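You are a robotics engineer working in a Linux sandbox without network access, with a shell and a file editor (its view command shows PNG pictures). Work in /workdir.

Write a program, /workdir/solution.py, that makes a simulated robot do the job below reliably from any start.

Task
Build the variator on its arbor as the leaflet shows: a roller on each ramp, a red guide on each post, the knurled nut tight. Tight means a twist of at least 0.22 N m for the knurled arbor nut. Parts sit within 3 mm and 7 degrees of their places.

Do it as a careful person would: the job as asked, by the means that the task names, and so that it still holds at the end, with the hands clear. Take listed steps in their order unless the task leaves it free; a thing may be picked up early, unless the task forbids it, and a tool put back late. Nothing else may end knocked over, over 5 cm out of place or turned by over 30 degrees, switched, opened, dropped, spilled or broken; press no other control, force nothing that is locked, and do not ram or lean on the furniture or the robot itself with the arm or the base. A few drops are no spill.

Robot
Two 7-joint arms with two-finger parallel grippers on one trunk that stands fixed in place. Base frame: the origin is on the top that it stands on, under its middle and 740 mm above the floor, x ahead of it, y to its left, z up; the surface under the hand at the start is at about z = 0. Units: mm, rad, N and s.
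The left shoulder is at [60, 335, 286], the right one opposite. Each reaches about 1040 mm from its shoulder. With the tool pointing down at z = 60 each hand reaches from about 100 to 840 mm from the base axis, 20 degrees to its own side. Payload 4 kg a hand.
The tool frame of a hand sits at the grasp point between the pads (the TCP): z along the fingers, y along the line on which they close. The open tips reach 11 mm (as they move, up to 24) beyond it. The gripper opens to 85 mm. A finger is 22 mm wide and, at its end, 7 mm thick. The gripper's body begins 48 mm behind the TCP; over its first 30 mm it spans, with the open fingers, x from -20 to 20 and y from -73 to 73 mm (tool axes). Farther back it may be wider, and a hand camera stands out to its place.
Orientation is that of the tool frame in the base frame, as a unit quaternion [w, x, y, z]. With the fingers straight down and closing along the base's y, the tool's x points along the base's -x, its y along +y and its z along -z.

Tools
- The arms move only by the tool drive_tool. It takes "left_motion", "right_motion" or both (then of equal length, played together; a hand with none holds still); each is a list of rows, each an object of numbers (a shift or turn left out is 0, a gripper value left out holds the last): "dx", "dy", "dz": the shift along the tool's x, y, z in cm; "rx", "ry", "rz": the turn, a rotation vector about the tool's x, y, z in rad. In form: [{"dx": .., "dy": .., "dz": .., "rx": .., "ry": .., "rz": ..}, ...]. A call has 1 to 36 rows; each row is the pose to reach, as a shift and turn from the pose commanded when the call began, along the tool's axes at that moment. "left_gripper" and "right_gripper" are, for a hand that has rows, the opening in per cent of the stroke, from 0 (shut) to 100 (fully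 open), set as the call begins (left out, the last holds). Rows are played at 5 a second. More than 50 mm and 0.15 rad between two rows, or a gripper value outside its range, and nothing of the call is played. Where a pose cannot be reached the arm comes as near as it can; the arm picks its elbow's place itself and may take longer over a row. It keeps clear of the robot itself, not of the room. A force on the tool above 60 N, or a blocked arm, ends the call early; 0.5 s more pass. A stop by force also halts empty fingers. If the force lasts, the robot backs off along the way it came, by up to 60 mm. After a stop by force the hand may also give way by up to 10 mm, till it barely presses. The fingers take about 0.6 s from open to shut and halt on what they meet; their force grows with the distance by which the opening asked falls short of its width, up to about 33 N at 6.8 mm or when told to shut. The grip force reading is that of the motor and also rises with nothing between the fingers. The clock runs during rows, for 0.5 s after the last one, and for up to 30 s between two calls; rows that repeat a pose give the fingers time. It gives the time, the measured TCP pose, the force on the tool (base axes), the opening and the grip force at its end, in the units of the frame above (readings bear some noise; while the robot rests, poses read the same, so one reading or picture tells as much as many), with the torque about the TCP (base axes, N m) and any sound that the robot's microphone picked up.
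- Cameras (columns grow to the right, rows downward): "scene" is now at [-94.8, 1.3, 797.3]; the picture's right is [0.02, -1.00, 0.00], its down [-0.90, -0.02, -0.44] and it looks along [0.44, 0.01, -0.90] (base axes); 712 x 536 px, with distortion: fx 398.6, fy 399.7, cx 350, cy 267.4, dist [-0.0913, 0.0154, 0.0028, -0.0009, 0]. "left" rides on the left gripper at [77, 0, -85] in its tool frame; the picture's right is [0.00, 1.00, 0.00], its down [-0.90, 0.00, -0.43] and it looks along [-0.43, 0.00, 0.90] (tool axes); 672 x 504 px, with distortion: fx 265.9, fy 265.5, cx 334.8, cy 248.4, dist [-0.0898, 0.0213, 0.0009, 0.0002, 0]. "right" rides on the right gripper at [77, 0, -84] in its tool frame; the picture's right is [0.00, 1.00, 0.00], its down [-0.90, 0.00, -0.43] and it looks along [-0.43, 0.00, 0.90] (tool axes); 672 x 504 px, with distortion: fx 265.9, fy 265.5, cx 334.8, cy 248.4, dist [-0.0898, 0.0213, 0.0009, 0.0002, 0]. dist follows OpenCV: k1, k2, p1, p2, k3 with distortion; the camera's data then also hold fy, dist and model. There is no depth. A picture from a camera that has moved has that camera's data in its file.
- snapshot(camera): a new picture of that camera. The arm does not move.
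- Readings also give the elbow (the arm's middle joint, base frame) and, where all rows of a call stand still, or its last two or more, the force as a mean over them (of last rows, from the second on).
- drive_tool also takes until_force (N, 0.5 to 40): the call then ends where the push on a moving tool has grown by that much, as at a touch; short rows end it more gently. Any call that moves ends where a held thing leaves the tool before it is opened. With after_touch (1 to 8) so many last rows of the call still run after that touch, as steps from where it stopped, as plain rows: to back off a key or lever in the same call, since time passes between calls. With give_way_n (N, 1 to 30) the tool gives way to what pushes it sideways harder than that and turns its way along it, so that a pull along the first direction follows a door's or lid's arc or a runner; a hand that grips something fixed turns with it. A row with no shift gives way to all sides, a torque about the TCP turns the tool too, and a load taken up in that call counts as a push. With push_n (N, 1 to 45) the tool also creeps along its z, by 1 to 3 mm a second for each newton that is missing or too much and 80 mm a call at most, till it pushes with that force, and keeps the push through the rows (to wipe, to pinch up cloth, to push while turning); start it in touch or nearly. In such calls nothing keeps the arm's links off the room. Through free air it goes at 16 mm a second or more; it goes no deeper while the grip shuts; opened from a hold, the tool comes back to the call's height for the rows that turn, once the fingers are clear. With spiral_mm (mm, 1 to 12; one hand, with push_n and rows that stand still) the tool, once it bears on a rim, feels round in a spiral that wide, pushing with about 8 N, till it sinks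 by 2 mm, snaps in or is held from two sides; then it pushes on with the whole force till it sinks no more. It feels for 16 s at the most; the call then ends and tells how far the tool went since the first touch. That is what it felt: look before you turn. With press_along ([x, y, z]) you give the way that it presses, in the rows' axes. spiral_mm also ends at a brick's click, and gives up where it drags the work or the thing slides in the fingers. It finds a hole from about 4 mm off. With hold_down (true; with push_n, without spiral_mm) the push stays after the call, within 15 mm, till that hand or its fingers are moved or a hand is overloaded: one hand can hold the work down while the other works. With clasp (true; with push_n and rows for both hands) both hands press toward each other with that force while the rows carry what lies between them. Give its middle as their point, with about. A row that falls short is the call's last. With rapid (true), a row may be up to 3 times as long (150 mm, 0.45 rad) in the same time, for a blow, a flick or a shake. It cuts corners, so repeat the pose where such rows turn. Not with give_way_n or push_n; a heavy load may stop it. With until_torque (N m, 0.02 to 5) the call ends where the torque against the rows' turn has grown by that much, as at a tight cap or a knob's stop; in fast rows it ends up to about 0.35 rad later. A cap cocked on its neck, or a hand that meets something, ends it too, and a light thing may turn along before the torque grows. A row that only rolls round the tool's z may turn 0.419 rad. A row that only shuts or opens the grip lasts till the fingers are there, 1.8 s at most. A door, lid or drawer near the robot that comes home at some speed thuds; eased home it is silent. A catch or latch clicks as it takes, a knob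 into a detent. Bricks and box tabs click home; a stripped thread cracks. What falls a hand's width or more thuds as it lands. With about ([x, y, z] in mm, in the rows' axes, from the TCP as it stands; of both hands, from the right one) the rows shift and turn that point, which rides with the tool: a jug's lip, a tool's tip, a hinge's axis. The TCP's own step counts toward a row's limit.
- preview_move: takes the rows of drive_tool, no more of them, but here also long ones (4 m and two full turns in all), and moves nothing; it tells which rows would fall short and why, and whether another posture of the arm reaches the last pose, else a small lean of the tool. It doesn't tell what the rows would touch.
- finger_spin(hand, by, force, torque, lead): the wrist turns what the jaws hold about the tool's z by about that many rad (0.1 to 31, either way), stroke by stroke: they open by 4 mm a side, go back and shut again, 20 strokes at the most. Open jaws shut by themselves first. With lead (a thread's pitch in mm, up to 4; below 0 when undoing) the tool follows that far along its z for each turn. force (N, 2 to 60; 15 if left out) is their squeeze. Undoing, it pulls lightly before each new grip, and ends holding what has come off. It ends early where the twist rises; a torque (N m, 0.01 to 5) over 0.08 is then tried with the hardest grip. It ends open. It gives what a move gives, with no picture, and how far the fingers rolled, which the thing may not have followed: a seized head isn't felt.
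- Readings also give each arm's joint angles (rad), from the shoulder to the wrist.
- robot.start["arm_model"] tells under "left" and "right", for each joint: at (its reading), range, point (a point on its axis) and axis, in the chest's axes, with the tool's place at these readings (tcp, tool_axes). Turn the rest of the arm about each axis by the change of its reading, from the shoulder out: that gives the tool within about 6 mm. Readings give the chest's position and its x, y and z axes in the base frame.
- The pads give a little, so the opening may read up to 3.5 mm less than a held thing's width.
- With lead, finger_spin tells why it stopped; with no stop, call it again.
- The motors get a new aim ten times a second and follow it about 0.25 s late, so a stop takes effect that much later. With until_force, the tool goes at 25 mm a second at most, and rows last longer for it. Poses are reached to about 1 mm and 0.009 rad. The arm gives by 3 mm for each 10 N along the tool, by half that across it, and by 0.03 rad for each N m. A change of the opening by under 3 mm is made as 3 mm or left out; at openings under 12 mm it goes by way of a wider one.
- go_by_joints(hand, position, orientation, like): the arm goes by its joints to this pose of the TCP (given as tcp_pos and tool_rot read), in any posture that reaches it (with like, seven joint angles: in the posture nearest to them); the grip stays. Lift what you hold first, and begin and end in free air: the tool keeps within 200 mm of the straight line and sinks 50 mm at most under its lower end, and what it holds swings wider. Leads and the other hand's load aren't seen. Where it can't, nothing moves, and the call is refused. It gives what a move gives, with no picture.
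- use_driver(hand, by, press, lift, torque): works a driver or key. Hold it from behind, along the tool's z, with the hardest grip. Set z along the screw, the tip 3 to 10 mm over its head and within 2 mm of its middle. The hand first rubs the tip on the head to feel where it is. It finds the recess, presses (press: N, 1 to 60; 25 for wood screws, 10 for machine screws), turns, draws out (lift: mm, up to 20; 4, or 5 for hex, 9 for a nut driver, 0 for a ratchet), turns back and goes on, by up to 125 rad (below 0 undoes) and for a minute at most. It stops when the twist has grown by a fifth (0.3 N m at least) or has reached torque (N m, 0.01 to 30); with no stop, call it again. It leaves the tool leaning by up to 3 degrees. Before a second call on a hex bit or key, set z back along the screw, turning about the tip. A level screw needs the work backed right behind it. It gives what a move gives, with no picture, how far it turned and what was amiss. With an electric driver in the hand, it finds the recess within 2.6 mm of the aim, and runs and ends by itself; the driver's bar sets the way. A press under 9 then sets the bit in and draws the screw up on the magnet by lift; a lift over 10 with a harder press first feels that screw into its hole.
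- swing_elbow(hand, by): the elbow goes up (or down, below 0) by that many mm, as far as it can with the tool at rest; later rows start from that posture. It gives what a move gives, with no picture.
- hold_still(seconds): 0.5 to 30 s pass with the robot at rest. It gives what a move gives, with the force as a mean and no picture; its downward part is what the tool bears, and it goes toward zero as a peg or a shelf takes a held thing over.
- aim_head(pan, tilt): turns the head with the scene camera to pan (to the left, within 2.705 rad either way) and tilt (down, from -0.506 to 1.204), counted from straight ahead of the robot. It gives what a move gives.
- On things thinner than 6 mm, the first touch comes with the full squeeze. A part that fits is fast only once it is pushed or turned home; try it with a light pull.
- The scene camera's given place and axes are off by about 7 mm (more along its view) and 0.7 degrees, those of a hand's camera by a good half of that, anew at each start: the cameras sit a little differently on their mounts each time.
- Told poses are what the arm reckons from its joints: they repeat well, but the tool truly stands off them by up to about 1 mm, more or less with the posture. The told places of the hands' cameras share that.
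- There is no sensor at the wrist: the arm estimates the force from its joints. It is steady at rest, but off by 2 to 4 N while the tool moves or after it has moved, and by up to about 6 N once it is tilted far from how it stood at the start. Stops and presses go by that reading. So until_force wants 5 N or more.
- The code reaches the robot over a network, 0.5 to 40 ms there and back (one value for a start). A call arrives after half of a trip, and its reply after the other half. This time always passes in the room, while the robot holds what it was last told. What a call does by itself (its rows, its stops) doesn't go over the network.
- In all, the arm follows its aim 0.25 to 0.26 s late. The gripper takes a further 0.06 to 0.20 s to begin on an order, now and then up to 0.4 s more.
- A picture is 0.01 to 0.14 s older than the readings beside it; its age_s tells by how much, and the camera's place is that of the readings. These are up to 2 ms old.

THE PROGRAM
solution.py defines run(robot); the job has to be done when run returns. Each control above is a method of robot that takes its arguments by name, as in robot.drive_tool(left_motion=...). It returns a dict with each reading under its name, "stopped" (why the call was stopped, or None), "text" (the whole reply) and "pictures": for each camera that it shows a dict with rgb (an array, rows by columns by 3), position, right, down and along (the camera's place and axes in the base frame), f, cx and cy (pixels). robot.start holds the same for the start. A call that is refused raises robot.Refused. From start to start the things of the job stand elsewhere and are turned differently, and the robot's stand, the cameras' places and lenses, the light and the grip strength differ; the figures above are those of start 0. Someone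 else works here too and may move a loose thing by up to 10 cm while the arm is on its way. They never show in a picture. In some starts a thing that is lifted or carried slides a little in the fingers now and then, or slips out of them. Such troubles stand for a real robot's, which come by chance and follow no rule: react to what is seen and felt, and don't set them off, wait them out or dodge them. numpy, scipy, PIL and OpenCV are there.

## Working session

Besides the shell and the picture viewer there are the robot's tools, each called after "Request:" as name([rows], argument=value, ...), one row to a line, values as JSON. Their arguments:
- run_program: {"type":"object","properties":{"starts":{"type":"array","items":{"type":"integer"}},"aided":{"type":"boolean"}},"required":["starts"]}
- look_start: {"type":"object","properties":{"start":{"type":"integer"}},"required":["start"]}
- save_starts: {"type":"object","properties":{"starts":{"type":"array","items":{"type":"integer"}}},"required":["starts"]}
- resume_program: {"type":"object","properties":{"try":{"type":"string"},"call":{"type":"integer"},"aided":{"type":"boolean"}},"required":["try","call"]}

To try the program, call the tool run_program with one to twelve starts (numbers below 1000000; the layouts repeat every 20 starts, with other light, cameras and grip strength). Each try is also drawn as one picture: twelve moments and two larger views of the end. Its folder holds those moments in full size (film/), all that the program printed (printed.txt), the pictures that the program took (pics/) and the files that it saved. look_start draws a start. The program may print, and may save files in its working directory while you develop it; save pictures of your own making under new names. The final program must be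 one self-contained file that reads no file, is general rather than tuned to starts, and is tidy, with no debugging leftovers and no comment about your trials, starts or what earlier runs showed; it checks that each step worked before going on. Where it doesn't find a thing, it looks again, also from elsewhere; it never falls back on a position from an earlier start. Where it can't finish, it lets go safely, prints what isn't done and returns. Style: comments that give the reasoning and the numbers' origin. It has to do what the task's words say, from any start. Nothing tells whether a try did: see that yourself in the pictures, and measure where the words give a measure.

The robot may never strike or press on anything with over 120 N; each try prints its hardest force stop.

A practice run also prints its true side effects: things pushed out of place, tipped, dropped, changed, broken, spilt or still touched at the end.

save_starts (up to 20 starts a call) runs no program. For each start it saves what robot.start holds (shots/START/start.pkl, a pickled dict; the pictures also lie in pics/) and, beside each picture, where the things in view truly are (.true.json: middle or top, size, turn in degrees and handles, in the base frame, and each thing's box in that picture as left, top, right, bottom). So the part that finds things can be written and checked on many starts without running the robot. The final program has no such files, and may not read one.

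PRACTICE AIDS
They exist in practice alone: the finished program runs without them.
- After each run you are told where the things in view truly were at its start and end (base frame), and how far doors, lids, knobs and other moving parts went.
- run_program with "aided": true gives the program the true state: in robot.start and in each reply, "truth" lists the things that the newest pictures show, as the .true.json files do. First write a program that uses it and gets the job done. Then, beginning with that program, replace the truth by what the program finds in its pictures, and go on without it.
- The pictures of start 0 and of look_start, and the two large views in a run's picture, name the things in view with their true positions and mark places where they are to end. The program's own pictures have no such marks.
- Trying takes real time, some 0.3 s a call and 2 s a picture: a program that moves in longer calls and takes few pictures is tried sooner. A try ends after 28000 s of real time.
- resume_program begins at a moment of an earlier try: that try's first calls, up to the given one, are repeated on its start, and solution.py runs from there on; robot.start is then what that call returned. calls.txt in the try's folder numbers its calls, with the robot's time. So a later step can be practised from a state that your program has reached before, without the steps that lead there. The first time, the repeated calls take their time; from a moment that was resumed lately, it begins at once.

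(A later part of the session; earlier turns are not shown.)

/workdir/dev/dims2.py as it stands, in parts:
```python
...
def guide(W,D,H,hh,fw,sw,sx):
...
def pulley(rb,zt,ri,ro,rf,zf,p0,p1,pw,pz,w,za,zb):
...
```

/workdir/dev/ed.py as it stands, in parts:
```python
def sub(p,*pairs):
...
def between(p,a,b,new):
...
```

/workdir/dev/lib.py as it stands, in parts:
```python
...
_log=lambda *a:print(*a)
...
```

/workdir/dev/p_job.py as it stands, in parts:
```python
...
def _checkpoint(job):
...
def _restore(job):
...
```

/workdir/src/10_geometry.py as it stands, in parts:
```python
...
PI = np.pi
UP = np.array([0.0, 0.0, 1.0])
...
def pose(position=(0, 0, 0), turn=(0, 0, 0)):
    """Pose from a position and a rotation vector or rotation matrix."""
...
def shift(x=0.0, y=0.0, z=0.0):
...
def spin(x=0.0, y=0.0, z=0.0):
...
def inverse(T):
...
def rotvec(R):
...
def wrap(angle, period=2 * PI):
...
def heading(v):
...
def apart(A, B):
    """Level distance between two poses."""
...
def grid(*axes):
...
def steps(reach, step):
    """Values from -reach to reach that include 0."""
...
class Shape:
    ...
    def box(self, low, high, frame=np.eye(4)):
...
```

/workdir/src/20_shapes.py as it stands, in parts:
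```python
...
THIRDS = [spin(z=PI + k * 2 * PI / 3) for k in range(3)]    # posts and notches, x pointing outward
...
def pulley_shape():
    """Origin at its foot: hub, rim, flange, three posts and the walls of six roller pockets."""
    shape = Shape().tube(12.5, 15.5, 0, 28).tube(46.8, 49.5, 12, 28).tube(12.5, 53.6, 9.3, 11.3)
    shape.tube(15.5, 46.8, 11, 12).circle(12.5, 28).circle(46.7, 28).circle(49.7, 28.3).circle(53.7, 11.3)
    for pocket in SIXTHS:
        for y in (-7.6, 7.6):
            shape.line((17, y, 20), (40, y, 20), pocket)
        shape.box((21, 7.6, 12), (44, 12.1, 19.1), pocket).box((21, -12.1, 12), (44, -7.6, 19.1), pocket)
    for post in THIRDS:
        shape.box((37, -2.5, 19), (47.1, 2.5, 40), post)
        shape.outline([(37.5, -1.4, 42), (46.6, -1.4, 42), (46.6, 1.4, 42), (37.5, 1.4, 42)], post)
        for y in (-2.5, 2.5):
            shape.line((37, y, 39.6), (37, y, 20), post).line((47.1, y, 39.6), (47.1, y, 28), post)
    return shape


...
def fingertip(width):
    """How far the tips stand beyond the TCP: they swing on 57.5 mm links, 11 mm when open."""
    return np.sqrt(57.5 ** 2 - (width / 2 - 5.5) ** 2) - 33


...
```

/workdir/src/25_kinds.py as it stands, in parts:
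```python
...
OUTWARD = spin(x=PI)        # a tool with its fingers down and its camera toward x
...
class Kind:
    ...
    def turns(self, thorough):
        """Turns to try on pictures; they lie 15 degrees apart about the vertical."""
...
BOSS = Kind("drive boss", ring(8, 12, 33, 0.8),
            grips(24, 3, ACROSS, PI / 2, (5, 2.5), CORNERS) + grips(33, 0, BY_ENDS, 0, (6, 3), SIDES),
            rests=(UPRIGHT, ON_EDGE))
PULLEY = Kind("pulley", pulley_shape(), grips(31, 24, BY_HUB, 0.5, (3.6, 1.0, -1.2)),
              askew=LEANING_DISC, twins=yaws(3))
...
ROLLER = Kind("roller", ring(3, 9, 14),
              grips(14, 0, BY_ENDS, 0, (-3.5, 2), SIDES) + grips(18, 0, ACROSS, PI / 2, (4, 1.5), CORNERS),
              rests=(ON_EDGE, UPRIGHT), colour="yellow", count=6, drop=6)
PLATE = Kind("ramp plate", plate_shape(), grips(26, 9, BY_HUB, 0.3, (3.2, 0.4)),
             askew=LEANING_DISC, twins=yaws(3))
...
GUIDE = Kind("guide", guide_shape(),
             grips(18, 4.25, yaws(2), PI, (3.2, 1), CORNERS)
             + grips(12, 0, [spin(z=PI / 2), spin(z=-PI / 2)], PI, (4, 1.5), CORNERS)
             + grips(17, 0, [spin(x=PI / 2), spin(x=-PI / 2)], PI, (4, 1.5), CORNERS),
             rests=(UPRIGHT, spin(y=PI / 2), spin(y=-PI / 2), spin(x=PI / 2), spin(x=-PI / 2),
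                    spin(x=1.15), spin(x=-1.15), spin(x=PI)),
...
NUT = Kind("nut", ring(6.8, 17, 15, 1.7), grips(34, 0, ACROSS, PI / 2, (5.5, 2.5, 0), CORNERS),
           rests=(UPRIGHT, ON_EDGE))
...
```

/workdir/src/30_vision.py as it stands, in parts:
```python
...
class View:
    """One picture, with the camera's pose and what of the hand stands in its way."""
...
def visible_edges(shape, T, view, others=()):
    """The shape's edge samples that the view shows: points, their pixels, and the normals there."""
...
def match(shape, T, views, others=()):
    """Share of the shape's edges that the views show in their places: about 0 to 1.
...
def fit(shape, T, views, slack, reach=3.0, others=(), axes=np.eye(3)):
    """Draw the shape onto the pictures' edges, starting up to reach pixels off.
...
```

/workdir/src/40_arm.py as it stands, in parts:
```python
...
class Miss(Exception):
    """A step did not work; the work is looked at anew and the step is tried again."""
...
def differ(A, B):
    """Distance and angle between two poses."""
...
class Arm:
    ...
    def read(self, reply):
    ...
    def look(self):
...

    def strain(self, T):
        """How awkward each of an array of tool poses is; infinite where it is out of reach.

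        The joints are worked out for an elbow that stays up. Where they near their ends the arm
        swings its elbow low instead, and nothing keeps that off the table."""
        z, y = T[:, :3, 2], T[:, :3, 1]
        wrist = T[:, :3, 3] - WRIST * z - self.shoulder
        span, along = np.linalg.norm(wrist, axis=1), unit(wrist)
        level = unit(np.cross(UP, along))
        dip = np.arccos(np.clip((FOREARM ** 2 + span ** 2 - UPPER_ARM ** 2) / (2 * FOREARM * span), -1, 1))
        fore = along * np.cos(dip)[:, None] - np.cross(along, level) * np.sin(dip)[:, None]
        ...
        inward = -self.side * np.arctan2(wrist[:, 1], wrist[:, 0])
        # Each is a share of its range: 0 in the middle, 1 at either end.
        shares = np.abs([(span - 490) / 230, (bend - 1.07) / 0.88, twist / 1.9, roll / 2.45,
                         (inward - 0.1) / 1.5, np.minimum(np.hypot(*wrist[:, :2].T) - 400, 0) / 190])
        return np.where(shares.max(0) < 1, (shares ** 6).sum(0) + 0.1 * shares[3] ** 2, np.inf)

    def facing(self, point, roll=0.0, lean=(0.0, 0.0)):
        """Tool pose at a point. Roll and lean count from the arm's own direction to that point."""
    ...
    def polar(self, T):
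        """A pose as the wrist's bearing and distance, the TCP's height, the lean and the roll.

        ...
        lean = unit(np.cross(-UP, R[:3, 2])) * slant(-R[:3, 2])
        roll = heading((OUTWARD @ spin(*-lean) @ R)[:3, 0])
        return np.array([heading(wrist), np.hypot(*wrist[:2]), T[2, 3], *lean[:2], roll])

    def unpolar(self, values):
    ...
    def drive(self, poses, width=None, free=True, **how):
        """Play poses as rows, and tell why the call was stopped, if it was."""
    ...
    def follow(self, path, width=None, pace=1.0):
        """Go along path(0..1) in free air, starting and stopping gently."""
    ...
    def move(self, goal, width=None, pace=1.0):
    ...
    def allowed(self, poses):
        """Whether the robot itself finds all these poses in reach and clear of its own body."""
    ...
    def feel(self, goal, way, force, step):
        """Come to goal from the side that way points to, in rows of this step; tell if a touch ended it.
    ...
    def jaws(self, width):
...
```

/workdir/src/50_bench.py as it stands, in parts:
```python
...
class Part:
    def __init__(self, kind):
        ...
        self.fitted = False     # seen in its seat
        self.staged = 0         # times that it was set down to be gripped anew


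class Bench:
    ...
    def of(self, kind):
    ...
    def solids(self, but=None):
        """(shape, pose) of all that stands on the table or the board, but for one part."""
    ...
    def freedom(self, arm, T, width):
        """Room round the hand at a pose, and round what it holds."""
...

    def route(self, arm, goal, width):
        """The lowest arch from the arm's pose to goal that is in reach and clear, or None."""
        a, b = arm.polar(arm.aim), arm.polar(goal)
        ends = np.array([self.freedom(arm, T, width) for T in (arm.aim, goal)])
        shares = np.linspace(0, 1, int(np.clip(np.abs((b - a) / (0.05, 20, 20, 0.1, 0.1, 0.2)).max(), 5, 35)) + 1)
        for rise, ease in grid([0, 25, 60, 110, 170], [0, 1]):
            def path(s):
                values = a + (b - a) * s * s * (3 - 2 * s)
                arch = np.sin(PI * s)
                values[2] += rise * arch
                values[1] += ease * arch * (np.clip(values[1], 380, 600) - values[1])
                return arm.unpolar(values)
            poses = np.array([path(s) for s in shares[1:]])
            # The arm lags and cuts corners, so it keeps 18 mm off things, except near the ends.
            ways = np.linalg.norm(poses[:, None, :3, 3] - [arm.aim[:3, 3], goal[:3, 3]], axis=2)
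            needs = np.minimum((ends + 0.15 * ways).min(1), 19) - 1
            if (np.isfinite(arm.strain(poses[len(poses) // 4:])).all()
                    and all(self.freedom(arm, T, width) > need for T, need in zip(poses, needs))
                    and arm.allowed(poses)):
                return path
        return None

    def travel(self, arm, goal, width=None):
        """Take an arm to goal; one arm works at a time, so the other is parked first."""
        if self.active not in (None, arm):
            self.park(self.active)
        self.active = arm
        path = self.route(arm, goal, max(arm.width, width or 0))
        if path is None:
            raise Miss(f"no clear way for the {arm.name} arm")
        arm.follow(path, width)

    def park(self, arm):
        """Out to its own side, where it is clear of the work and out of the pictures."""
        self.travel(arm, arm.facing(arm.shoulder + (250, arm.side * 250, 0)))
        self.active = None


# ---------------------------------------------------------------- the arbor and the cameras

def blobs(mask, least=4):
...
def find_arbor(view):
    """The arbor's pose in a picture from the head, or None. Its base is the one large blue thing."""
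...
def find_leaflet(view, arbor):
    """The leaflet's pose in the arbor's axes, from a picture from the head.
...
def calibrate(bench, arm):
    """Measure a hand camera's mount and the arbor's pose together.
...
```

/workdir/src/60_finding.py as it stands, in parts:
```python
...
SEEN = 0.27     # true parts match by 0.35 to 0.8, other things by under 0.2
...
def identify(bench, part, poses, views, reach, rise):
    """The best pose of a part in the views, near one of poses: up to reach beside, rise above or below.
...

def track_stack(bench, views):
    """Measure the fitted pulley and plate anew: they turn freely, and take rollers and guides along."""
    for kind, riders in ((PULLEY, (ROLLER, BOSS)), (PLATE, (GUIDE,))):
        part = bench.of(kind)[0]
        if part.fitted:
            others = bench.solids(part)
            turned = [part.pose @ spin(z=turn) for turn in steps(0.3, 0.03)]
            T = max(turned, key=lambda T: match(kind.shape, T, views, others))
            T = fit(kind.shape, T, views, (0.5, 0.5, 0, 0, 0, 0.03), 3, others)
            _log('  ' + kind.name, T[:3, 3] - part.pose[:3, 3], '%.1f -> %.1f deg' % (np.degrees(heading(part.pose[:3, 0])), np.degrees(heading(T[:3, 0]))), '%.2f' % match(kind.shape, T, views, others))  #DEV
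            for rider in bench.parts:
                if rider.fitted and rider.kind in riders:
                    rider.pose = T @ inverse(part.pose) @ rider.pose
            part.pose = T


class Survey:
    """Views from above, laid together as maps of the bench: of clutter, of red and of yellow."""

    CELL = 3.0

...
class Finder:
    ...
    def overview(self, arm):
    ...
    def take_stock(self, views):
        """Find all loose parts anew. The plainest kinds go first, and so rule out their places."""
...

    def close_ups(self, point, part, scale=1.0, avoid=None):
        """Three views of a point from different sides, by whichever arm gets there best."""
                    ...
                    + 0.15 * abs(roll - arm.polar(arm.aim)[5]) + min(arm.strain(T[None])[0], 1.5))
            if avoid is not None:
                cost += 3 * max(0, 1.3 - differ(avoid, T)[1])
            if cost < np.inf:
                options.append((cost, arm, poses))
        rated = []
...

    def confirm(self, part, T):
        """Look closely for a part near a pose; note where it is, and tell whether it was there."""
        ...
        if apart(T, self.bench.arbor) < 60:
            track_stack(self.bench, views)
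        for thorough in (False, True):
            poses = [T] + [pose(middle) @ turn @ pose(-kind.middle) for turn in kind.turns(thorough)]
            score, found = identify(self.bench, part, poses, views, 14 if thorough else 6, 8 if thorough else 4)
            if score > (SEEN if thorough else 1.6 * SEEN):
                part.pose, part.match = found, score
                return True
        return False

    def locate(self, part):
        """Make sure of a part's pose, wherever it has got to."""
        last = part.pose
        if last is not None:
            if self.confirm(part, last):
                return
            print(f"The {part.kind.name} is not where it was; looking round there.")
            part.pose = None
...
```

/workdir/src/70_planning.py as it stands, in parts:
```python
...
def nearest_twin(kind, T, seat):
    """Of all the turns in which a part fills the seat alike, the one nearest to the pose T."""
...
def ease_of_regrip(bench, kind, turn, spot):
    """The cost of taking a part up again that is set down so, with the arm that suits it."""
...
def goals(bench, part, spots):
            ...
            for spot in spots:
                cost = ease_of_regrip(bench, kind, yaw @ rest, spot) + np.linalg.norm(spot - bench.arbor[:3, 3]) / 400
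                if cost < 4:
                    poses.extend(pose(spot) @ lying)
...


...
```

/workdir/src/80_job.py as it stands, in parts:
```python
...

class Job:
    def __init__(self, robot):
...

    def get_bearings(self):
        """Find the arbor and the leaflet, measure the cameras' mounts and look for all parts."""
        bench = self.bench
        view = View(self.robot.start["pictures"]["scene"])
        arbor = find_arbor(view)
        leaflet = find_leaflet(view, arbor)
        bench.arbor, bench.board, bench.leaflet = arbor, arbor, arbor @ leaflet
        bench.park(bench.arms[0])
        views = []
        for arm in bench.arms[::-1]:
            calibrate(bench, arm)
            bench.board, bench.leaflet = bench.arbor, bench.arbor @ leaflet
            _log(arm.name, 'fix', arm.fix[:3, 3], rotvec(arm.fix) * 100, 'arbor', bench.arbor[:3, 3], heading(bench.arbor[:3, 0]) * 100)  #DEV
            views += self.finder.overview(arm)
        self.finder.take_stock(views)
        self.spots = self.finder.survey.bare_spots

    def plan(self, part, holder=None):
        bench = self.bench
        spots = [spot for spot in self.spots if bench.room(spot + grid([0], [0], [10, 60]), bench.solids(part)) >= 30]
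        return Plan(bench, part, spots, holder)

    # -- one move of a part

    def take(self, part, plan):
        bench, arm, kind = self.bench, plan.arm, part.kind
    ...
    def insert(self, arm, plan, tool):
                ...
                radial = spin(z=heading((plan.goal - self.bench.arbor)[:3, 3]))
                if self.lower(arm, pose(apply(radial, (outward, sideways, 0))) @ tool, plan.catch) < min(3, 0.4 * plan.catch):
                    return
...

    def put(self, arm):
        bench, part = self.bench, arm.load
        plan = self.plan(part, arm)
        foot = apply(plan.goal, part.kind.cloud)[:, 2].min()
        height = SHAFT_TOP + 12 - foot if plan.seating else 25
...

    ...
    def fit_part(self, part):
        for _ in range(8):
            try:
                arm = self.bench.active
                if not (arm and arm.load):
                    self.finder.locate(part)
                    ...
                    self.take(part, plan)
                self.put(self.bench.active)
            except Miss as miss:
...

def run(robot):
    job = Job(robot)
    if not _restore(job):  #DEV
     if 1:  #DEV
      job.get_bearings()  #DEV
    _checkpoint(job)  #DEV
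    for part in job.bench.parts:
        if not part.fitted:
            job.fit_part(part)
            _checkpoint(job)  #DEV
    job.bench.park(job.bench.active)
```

```bash
cd /workdir && cat > /tmp/e3.py <<'E'
exec(open('/workdir/dev/ed.py').read())
sub('20_shapes.py',
('''    for post in THIRDS:
        shape.box((37, -2.5, 19)''','''        shape.box((28, -7.5, 12), (45, 7.5, 19.1), pocket @ spin(z=PI / 6))
    for post in THIRDS:
        shape.box((37, -2.5, 19)'''),
('''    """How far the tips stand beyond the TCP: they swing on 57.5 mm links, 11 mm when open."""
    return np.sqrt(57.5 ** 2 - (width / 2 - 5.5) ** 2) - 33''',
'''    """How far the tips stand beyond the TCP. They swing on 57.5 mm links.

    That is 11 mm when open, and 0.7 mm more by which the arm hangs lower than it reckons."""
    return np.sqrt(57.5 ** 2 - (width / 2 - 5.5) ** 2) - 32.3'''))
sub('40_arm.py',
('''    def strain(self, T):
        """How awkward each of an array of tool poses is; infinite where it is out of reach.

''','''    def stretch(self, T):
        """For an array of tool poses, how far each joint is from the middle (0) to the end (1) of its range.

'''),
('''        # Each is a share of its range: 0 in the middle, 1 at either end.
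        shares = np.abs([(span - 490) / 230, (bend - 1.07) / 0.88, twist / 1.9, roll / 2.45,
                         (inward - 0.1) / 1.5, np.minimum(np.hypot(*wrist[:, :2].T) - 400, 0) / 190])
''','''        return np.abs([(span - 490) / 230, (bend - 1.07) / 0.88, twist / 1.9, roll / 2.45,
                       (inward - 0.1) / 1.5, np.minimum(np.hypot(*wrist[:, :2].T) - 400, 0) / 190])

    def strain(self, T):
        """How awkward each of an array of tool poses is; infinite where it is out of reach."""
        shares = self.stretch(T)
'''),
('''        roll = heading((OUTWARD @ spin(*-lean) @ R)[:3, 0])
''','''        # The arms start with the wrist rolled about half a turn, each toward its own side.
        roll = wrap(heading((OUTWARD @ spin(*-lean) @ R)[:3, 0]) - 0.4 * self.side) + 0.4 * self.side
'''))
between('50_bench.py','    def route(self','    def park(self','''    def route(self, arm, goal, width):
        """The lowest arch from the arm's pose to goal that is in reach and clear, or None."""
        a, b = arm.polar(arm.aim), arm.polar(goal)
        ends = np.array([self.freedom(arm, T, width) for T in (arm.aim, goal)])
        limits = np.maximum(arm.stretch(arm.aim[None]), 1) + 0.05
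        shares = np.linspace(0, 1, int(np.clip(np.abs((b - a) / (0.05, 20, 20, 0.1, 0.1, 0.2)).max(), 5, 35)) + 1)
        # An arch may also draw the wrist toward 450 mm from the foot, away from the leaflet and the trunk.
        for rise, draw in sorted(grid([0, 25, 60, 110, 170], [0, 0.5, 1]), key=lambda arch: arch @ (1, 45)):
            def path(s):
                values = a + (b - a) * s * s * (3 - 2 * s)
                values[1:3] += np.sin(PI * s) * np.array([draw * (450 - values[1]), rise])
                return arm.unpolar(values)
            poses = np.array([path(s) for s in shares[1:]])
            # The arm lags and cuts corners, so it keeps 18 mm off things, except near the ends.
            ways = np.linalg.norm(poses[:, None, :3, 3] - [arm.aim[:3, 3], goal[:3, 3]], axis=2)
            needs = np.minimum((ends + 0.15 * ways).min(1), 19) - 1
            if ((arm.stretch(poses) < limits).all()
                    and all(self.freedom(arm, T, width) > need for T, need in zip(poses, needs))
                    and arm.allowed(poses)):
                return path
        return None

    def travel(self, arm, goal, width=None):
        """Take an arm to goal; one arm works at a time, so the other is parked first."""
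        if self.active not in (None, arm):
            self.park(self.active)
        self.active, widest = arm, max(arm.width, width or 0)
        path = self.route(arm, goal, widest)
        if path is None:
            # No single arch does it, so the way is split at an easy pose high above the bench.
            bearing, _, _, _, _, roll = (arm.polar(arm.aim) + arm.polar(goal)) / 2
            path = self.route(arm, arm.unpolar((bearing, 420, 200, 0, 0, roll)), widest)
            if path is not None:
                arm.follow(path)
                path = self.route(arm, goal, widest)
        if path is None:
            raise Miss(f"no clear way for the {arm.name} arm")
        arm.follow(path, width)

''')
sub('50_bench.py',('''        self.staged = 0 ''','''        self.tight = False      # the nut only: its twist has been felt
        self.staged = 0 '''))
sub('70_planning.py',
('''                cost = ease_of_regrip(bench, kind, yaw @ rest, spot) + np.linalg.norm(spot - bench.arbor[:3, 3]) / 400
''','''                way = apart(part.pose, pose(spot)) + apart(pose(spot), bench.arbor)
                cost = ease_of_regrip(bench, kind, yaw @ rest, spot) + way / 700
'''))
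sub('60_finding.py',
(', scale=1.0, avoid=None):',', scale=1.0):'),
('''            if avoid is not None:
                cost += 3 * max(0, 1.3 - differ(avoid, T)[1])
''',''),
('''    def confirm(self, part, T):''','''    def recheck(self, views):
        """Rollers and guides lie loose in their seats; one that the views miss there has to be looked for."""
        bench = self.bench
        for part in bench.of(GUIDE if bench.of(PLATE)[0].fitted else ROLLER):
            others = bench.solids(part)
            if part.fitted and sum(len(visible_edges(part.kind.shape, part.pose, view, others)[0]) for view in views) > 120:
                T = fit(part.kind.shape, part.pose, views, (0.7, 0.7, 0.7, 0.02, 0.02, 0.02), 3, others)
                _log('     re %.2f' % match(part.kind.shape, T, views, others), (T - part.pose)[:3, 3])  #DEV
                part.fitted = match(part.kind.shape, T, views, others) > SEEN

    def confirm(self, part, T):'''),
('''            track_stack(self.bench, views)
        for thorough in (False, True):''','''            track_stack(self.bench, views)
        best = SEEN, None
        for thorough in (False, True):'''),
('''            score, found = identify(self.bench, part, poses, views, 14 if thorough else 6, 8 if thorough else 4)
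            if score > (SEEN if thorough else 1.6 * SEEN):
                part.pose, part.match = found, score
                return True
        return False
''','''            found = identify(self.bench, part, poses, views, 14 if thorough else 6, 8 if thorough else 4)
            best = max(best, found, key=lambda result: result[0])
            # A fair match that is much as expected needs no search through all turns.
            if best[0] > 1.6 * SEEN and differ(nearest_twin(kind, best[1], T), best[1])[1] < 0.2:
                break
        if best[1] is None:
            return False
        part.pose = best[1]
        part.match = best[0]  #DEV
        if apart(T, self.bench.arbor) < 60:
            self.recheck(views)
        return True
'''),
('''        part = bench.of(kind)[0]
        if part.fitted:
            others = bench.solids(part)
''','''        part = bench.of(kind)[0]
        if kind is PLATE and any(guide.fitted for guide in bench.of(GUIDE)):
            break       # the first guide locks the plate to the pulley
        if part.fitted:
            others = bench.solids(part)
'''))
between('60_finding.py','def track_stack','class Survey','''def track_stack(bench, views):
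    """Measure the fitted pulley and plate anew: they turn freely, and take other parts along."""
    # The first guide locks the plate to the pulley.
    locked = any(guide.fitted for guide in bench.of(GUIDE))
    for kinds in [(PULLEY, BOSS, ROLLER, PLATE, GUIDE)] if locked else [(PULLEY, BOSS, ROLLER), (PLATE,)]:
        part = bench.of(kinds[0])[0]
        if part.fitted:
            shape, others = part.kind.shape, bench.solids(part)
            turned = [part.pose @ spin(z=turn) for turn in steps(0.3, 0.03)]
            T = max(turned, key=lambda T: match(shape, T, views, others))
            T = fit(shape, T, views, (0.5, 0.5, 0, 0, 0, 0.03), 3, others)
            _log('  ' + part.kind.name, T[:3, 3] - part.pose[:3, 3], '%.1f -> %.1f deg' % (np.degrees(heading(part.pose[:3, 0])), np.degrees(heading(T[:3, 0]))), '%.2f' % match(shape, T, views, others))  #DEV
            moved = T @ inverse(part.pose)
            for rider in bench.parts:
                if rider.fitted and rider.kind in kinds:
                    rider.pose = moved @ rider.pose


''')
between('80_job.py','    def get_bearings','    def plan(','''    def get_bearings(self):
        """Find the arbor and the leaflet, measure the cameras' mounts and look for all parts."""
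        bench = self.bench
        for arm in bench.arms:
            bench.park(arm)
        for pan, tilt in HEAD_AIMS:
            self.robot.aim_head(pan=pan, tilt=tilt)
            view = View(self.robot.snapshot(camera="scene")["pictures"]["scene"])
            arbor = find_arbor(view)
            if arbor is not None:
                break
        else:
            raise Miss("the arbor was not found")
        leaflet = find_leaflet(view, arbor)
        bench.arbor, bench.board, bench.leaflet = arbor, arbor, arbor @ leaflet
        views = []
        for arm in bench.arms[::-1]:
            calibrate(bench, arm)
            bench.board, bench.leaflet = bench.arbor, bench.arbor @ leaflet
            _log(arm.name, 'fix', arm.fix[:3, 3], rotvec(arm.fix) * 100, 'arbor', bench.arbor[:3, 3], heading(bench.arbor[:3, 0]) * 100, 'leaflet', bench.leaflet[:3, 3], heading(bench.leaflet[:3, 0]) * 100)  #DEV
            views += self.finder.overview(arm)
        self.finder.take_stock(views)
        self.spots = self.finder.survey.bare_spots

''')
sub('80_job.py',
('''class Job:''','''HEAD_AIMS = [(0.0, 1.1), (0.3, 1.0), (-0.3, 1.0), (0.0, 0.8)]      # pan and tilt; the first shows the whole table


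class Job:'''),
('''    def put(self, arm):
        bench, part = self.bench, arm.load
        plan = self.plan(part, arm)
''','''    def put(self, arm, plan=None):
        bench, part = self.bench, arm.load
        # A seat is so narrow that the hold counts as it really turned out.
        if plan is None or plan.seating:
            plan = self.plan(part, arm)
'''),
('''                arm = self.bench.active
                if not (arm and arm.load):''','''                arm, plan = self.bench.active, None
                if not (arm and arm.load):'''),
('self.put(self.bench.active)','self.put(self.bench.active, plan)'),
('for _ in range(8):','for _ in range(10):'),
('min(3, 0.4 * plan.catch)','min(3, 0.35 * plan.catch)'))
s=open('/workdir/src/80_job.py').read()
s=s[:s.index('def run(robot):')]+'''def run(robot):
    job = Job(robot)
    if not _restore(job):  #DEV
        job.get_bearings()  #DEV
    _checkpoint(job)  #DEV
    for _ in range(25):
        todo = [part for part in job.bench.parts if not part.fitted]
        if not todo:
            break
        job.fit_part(todo[0])
        _checkpoint(job)  #DEV
    _after(job)  #DEV
    job.bench.park(job.bench.active)
'''
open('/workdir/src/80_job.py','w').write(s)
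E
python /tmp/e3.py && cat >> dev/p_job.py <<'E'
def _after(job): pass
E
cat > dev/x_nut.py <<'E'
def _after(job):
    b=job.bench;arm=b.active;nut=b.of(NUT)[0];R=job.robot
    tool=arm.facing(nut.pose[:3,3]+UP*(fingertip(34)-5.5))
    b.travel(arm,shift(z=30)@tool,44);arm.move(shift(z=25)@tool,pace=.2);arm.feel(tool,UP,10,4);arm.jaws(0)
    sign=1 if int(R.start['left_tcp_pos'][0])%2 else -1
    m=[R.hold_still(seconds=.5)[arm.name+'_moment'][2]];a0=arm.tcp
    ang=[0]
    for k in range(14):
        arm.drive([arm.aim@spin(z=sign*.012)]*2,free=False);m.append(R.last[arm.name+'_moment'][2]);ang.append(rotvec(inverse(a0)@arm.tcp)[2])
        if abs(m[-1]-m[0])>.7: break
    _log('TORQUE',sign,np.array(m),np.array(ang)*100)
    arm.jaws(44)
    if sign<0:
        for k in range(6):
            r=arm.read(R.finger_spin(hand=arm.name,by=-20,lead=-1.25))
            _log('UNDO',arm.tcp[:3,3]-tool[:3,3],arm.width,[l for l in r['text'].split('\n') if not l.startswith(('left','right','chest','head','truth'))][:6]);arm.look();_log([(x['centre'],x['tilt']) for x in R.truth['all'] if 'nut' in x['name']])
            if r['stopped']: break
        arm.jaws(44)
    arm.move(shift(z=30)@arm.aim,pace=.2)
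E
python build.py rec p_job x_nut && python /tmp/r1.py | grep -c False; python /tmp/t7.py | tail -12
```

```text
1802 lines
0
roller left 3.1 14 True 5.25 catch 2.6 lean 0.00 0.00 [ 4.    0.   28.68]
roller left 3.1 14 True 5.25 catch 2.6 lean 0.00 0.00 [ 4.    0.   28.68]
roller left 3.1 14 True 5.25 catch 2.6 lean 0.00 0.00 [ 4.    0.   28.68]
roller left 3.1 14 True 5.25 catch 2.6 lean 0.00 0.00 [ 4.    0.   28.68]
roller left 3.1 14 True 5.25 catch 2.6 lean 0.00 0.00 [ 4.    0.   28.68]
roller left 3.1 14 True 5.25 catch 2.6 lean 0.00 0.00 [ 4.    0.   28.68]
ramp plate left 0.7 26 True 0.0 catch 24.0 lean 0.00 0.00 [-0.   -0.   30.51]
guide left 1.5 18 True 0.0 catch 13.0 lean 0.00 0.00 [ 0.   -0.   26.14]
guide left 1.5 18 True 0.0 catch 13.0 lean 0.00 0.00 [ 0.   -0.   26.14]
guide left 1.6 18 True 0.0 catch 13.0 lean 0.00 0.00 [ 0.   -0.   26.14]
washer left 0.9 30 True 0.25 catch 11.8 lean 0.00 0.00 [-0.   -0.   21.41]
nut left 0.7 34 True 0.0 catch 9.0 lean 0.00 0.00 [ 0.   -0.   18.54]
```

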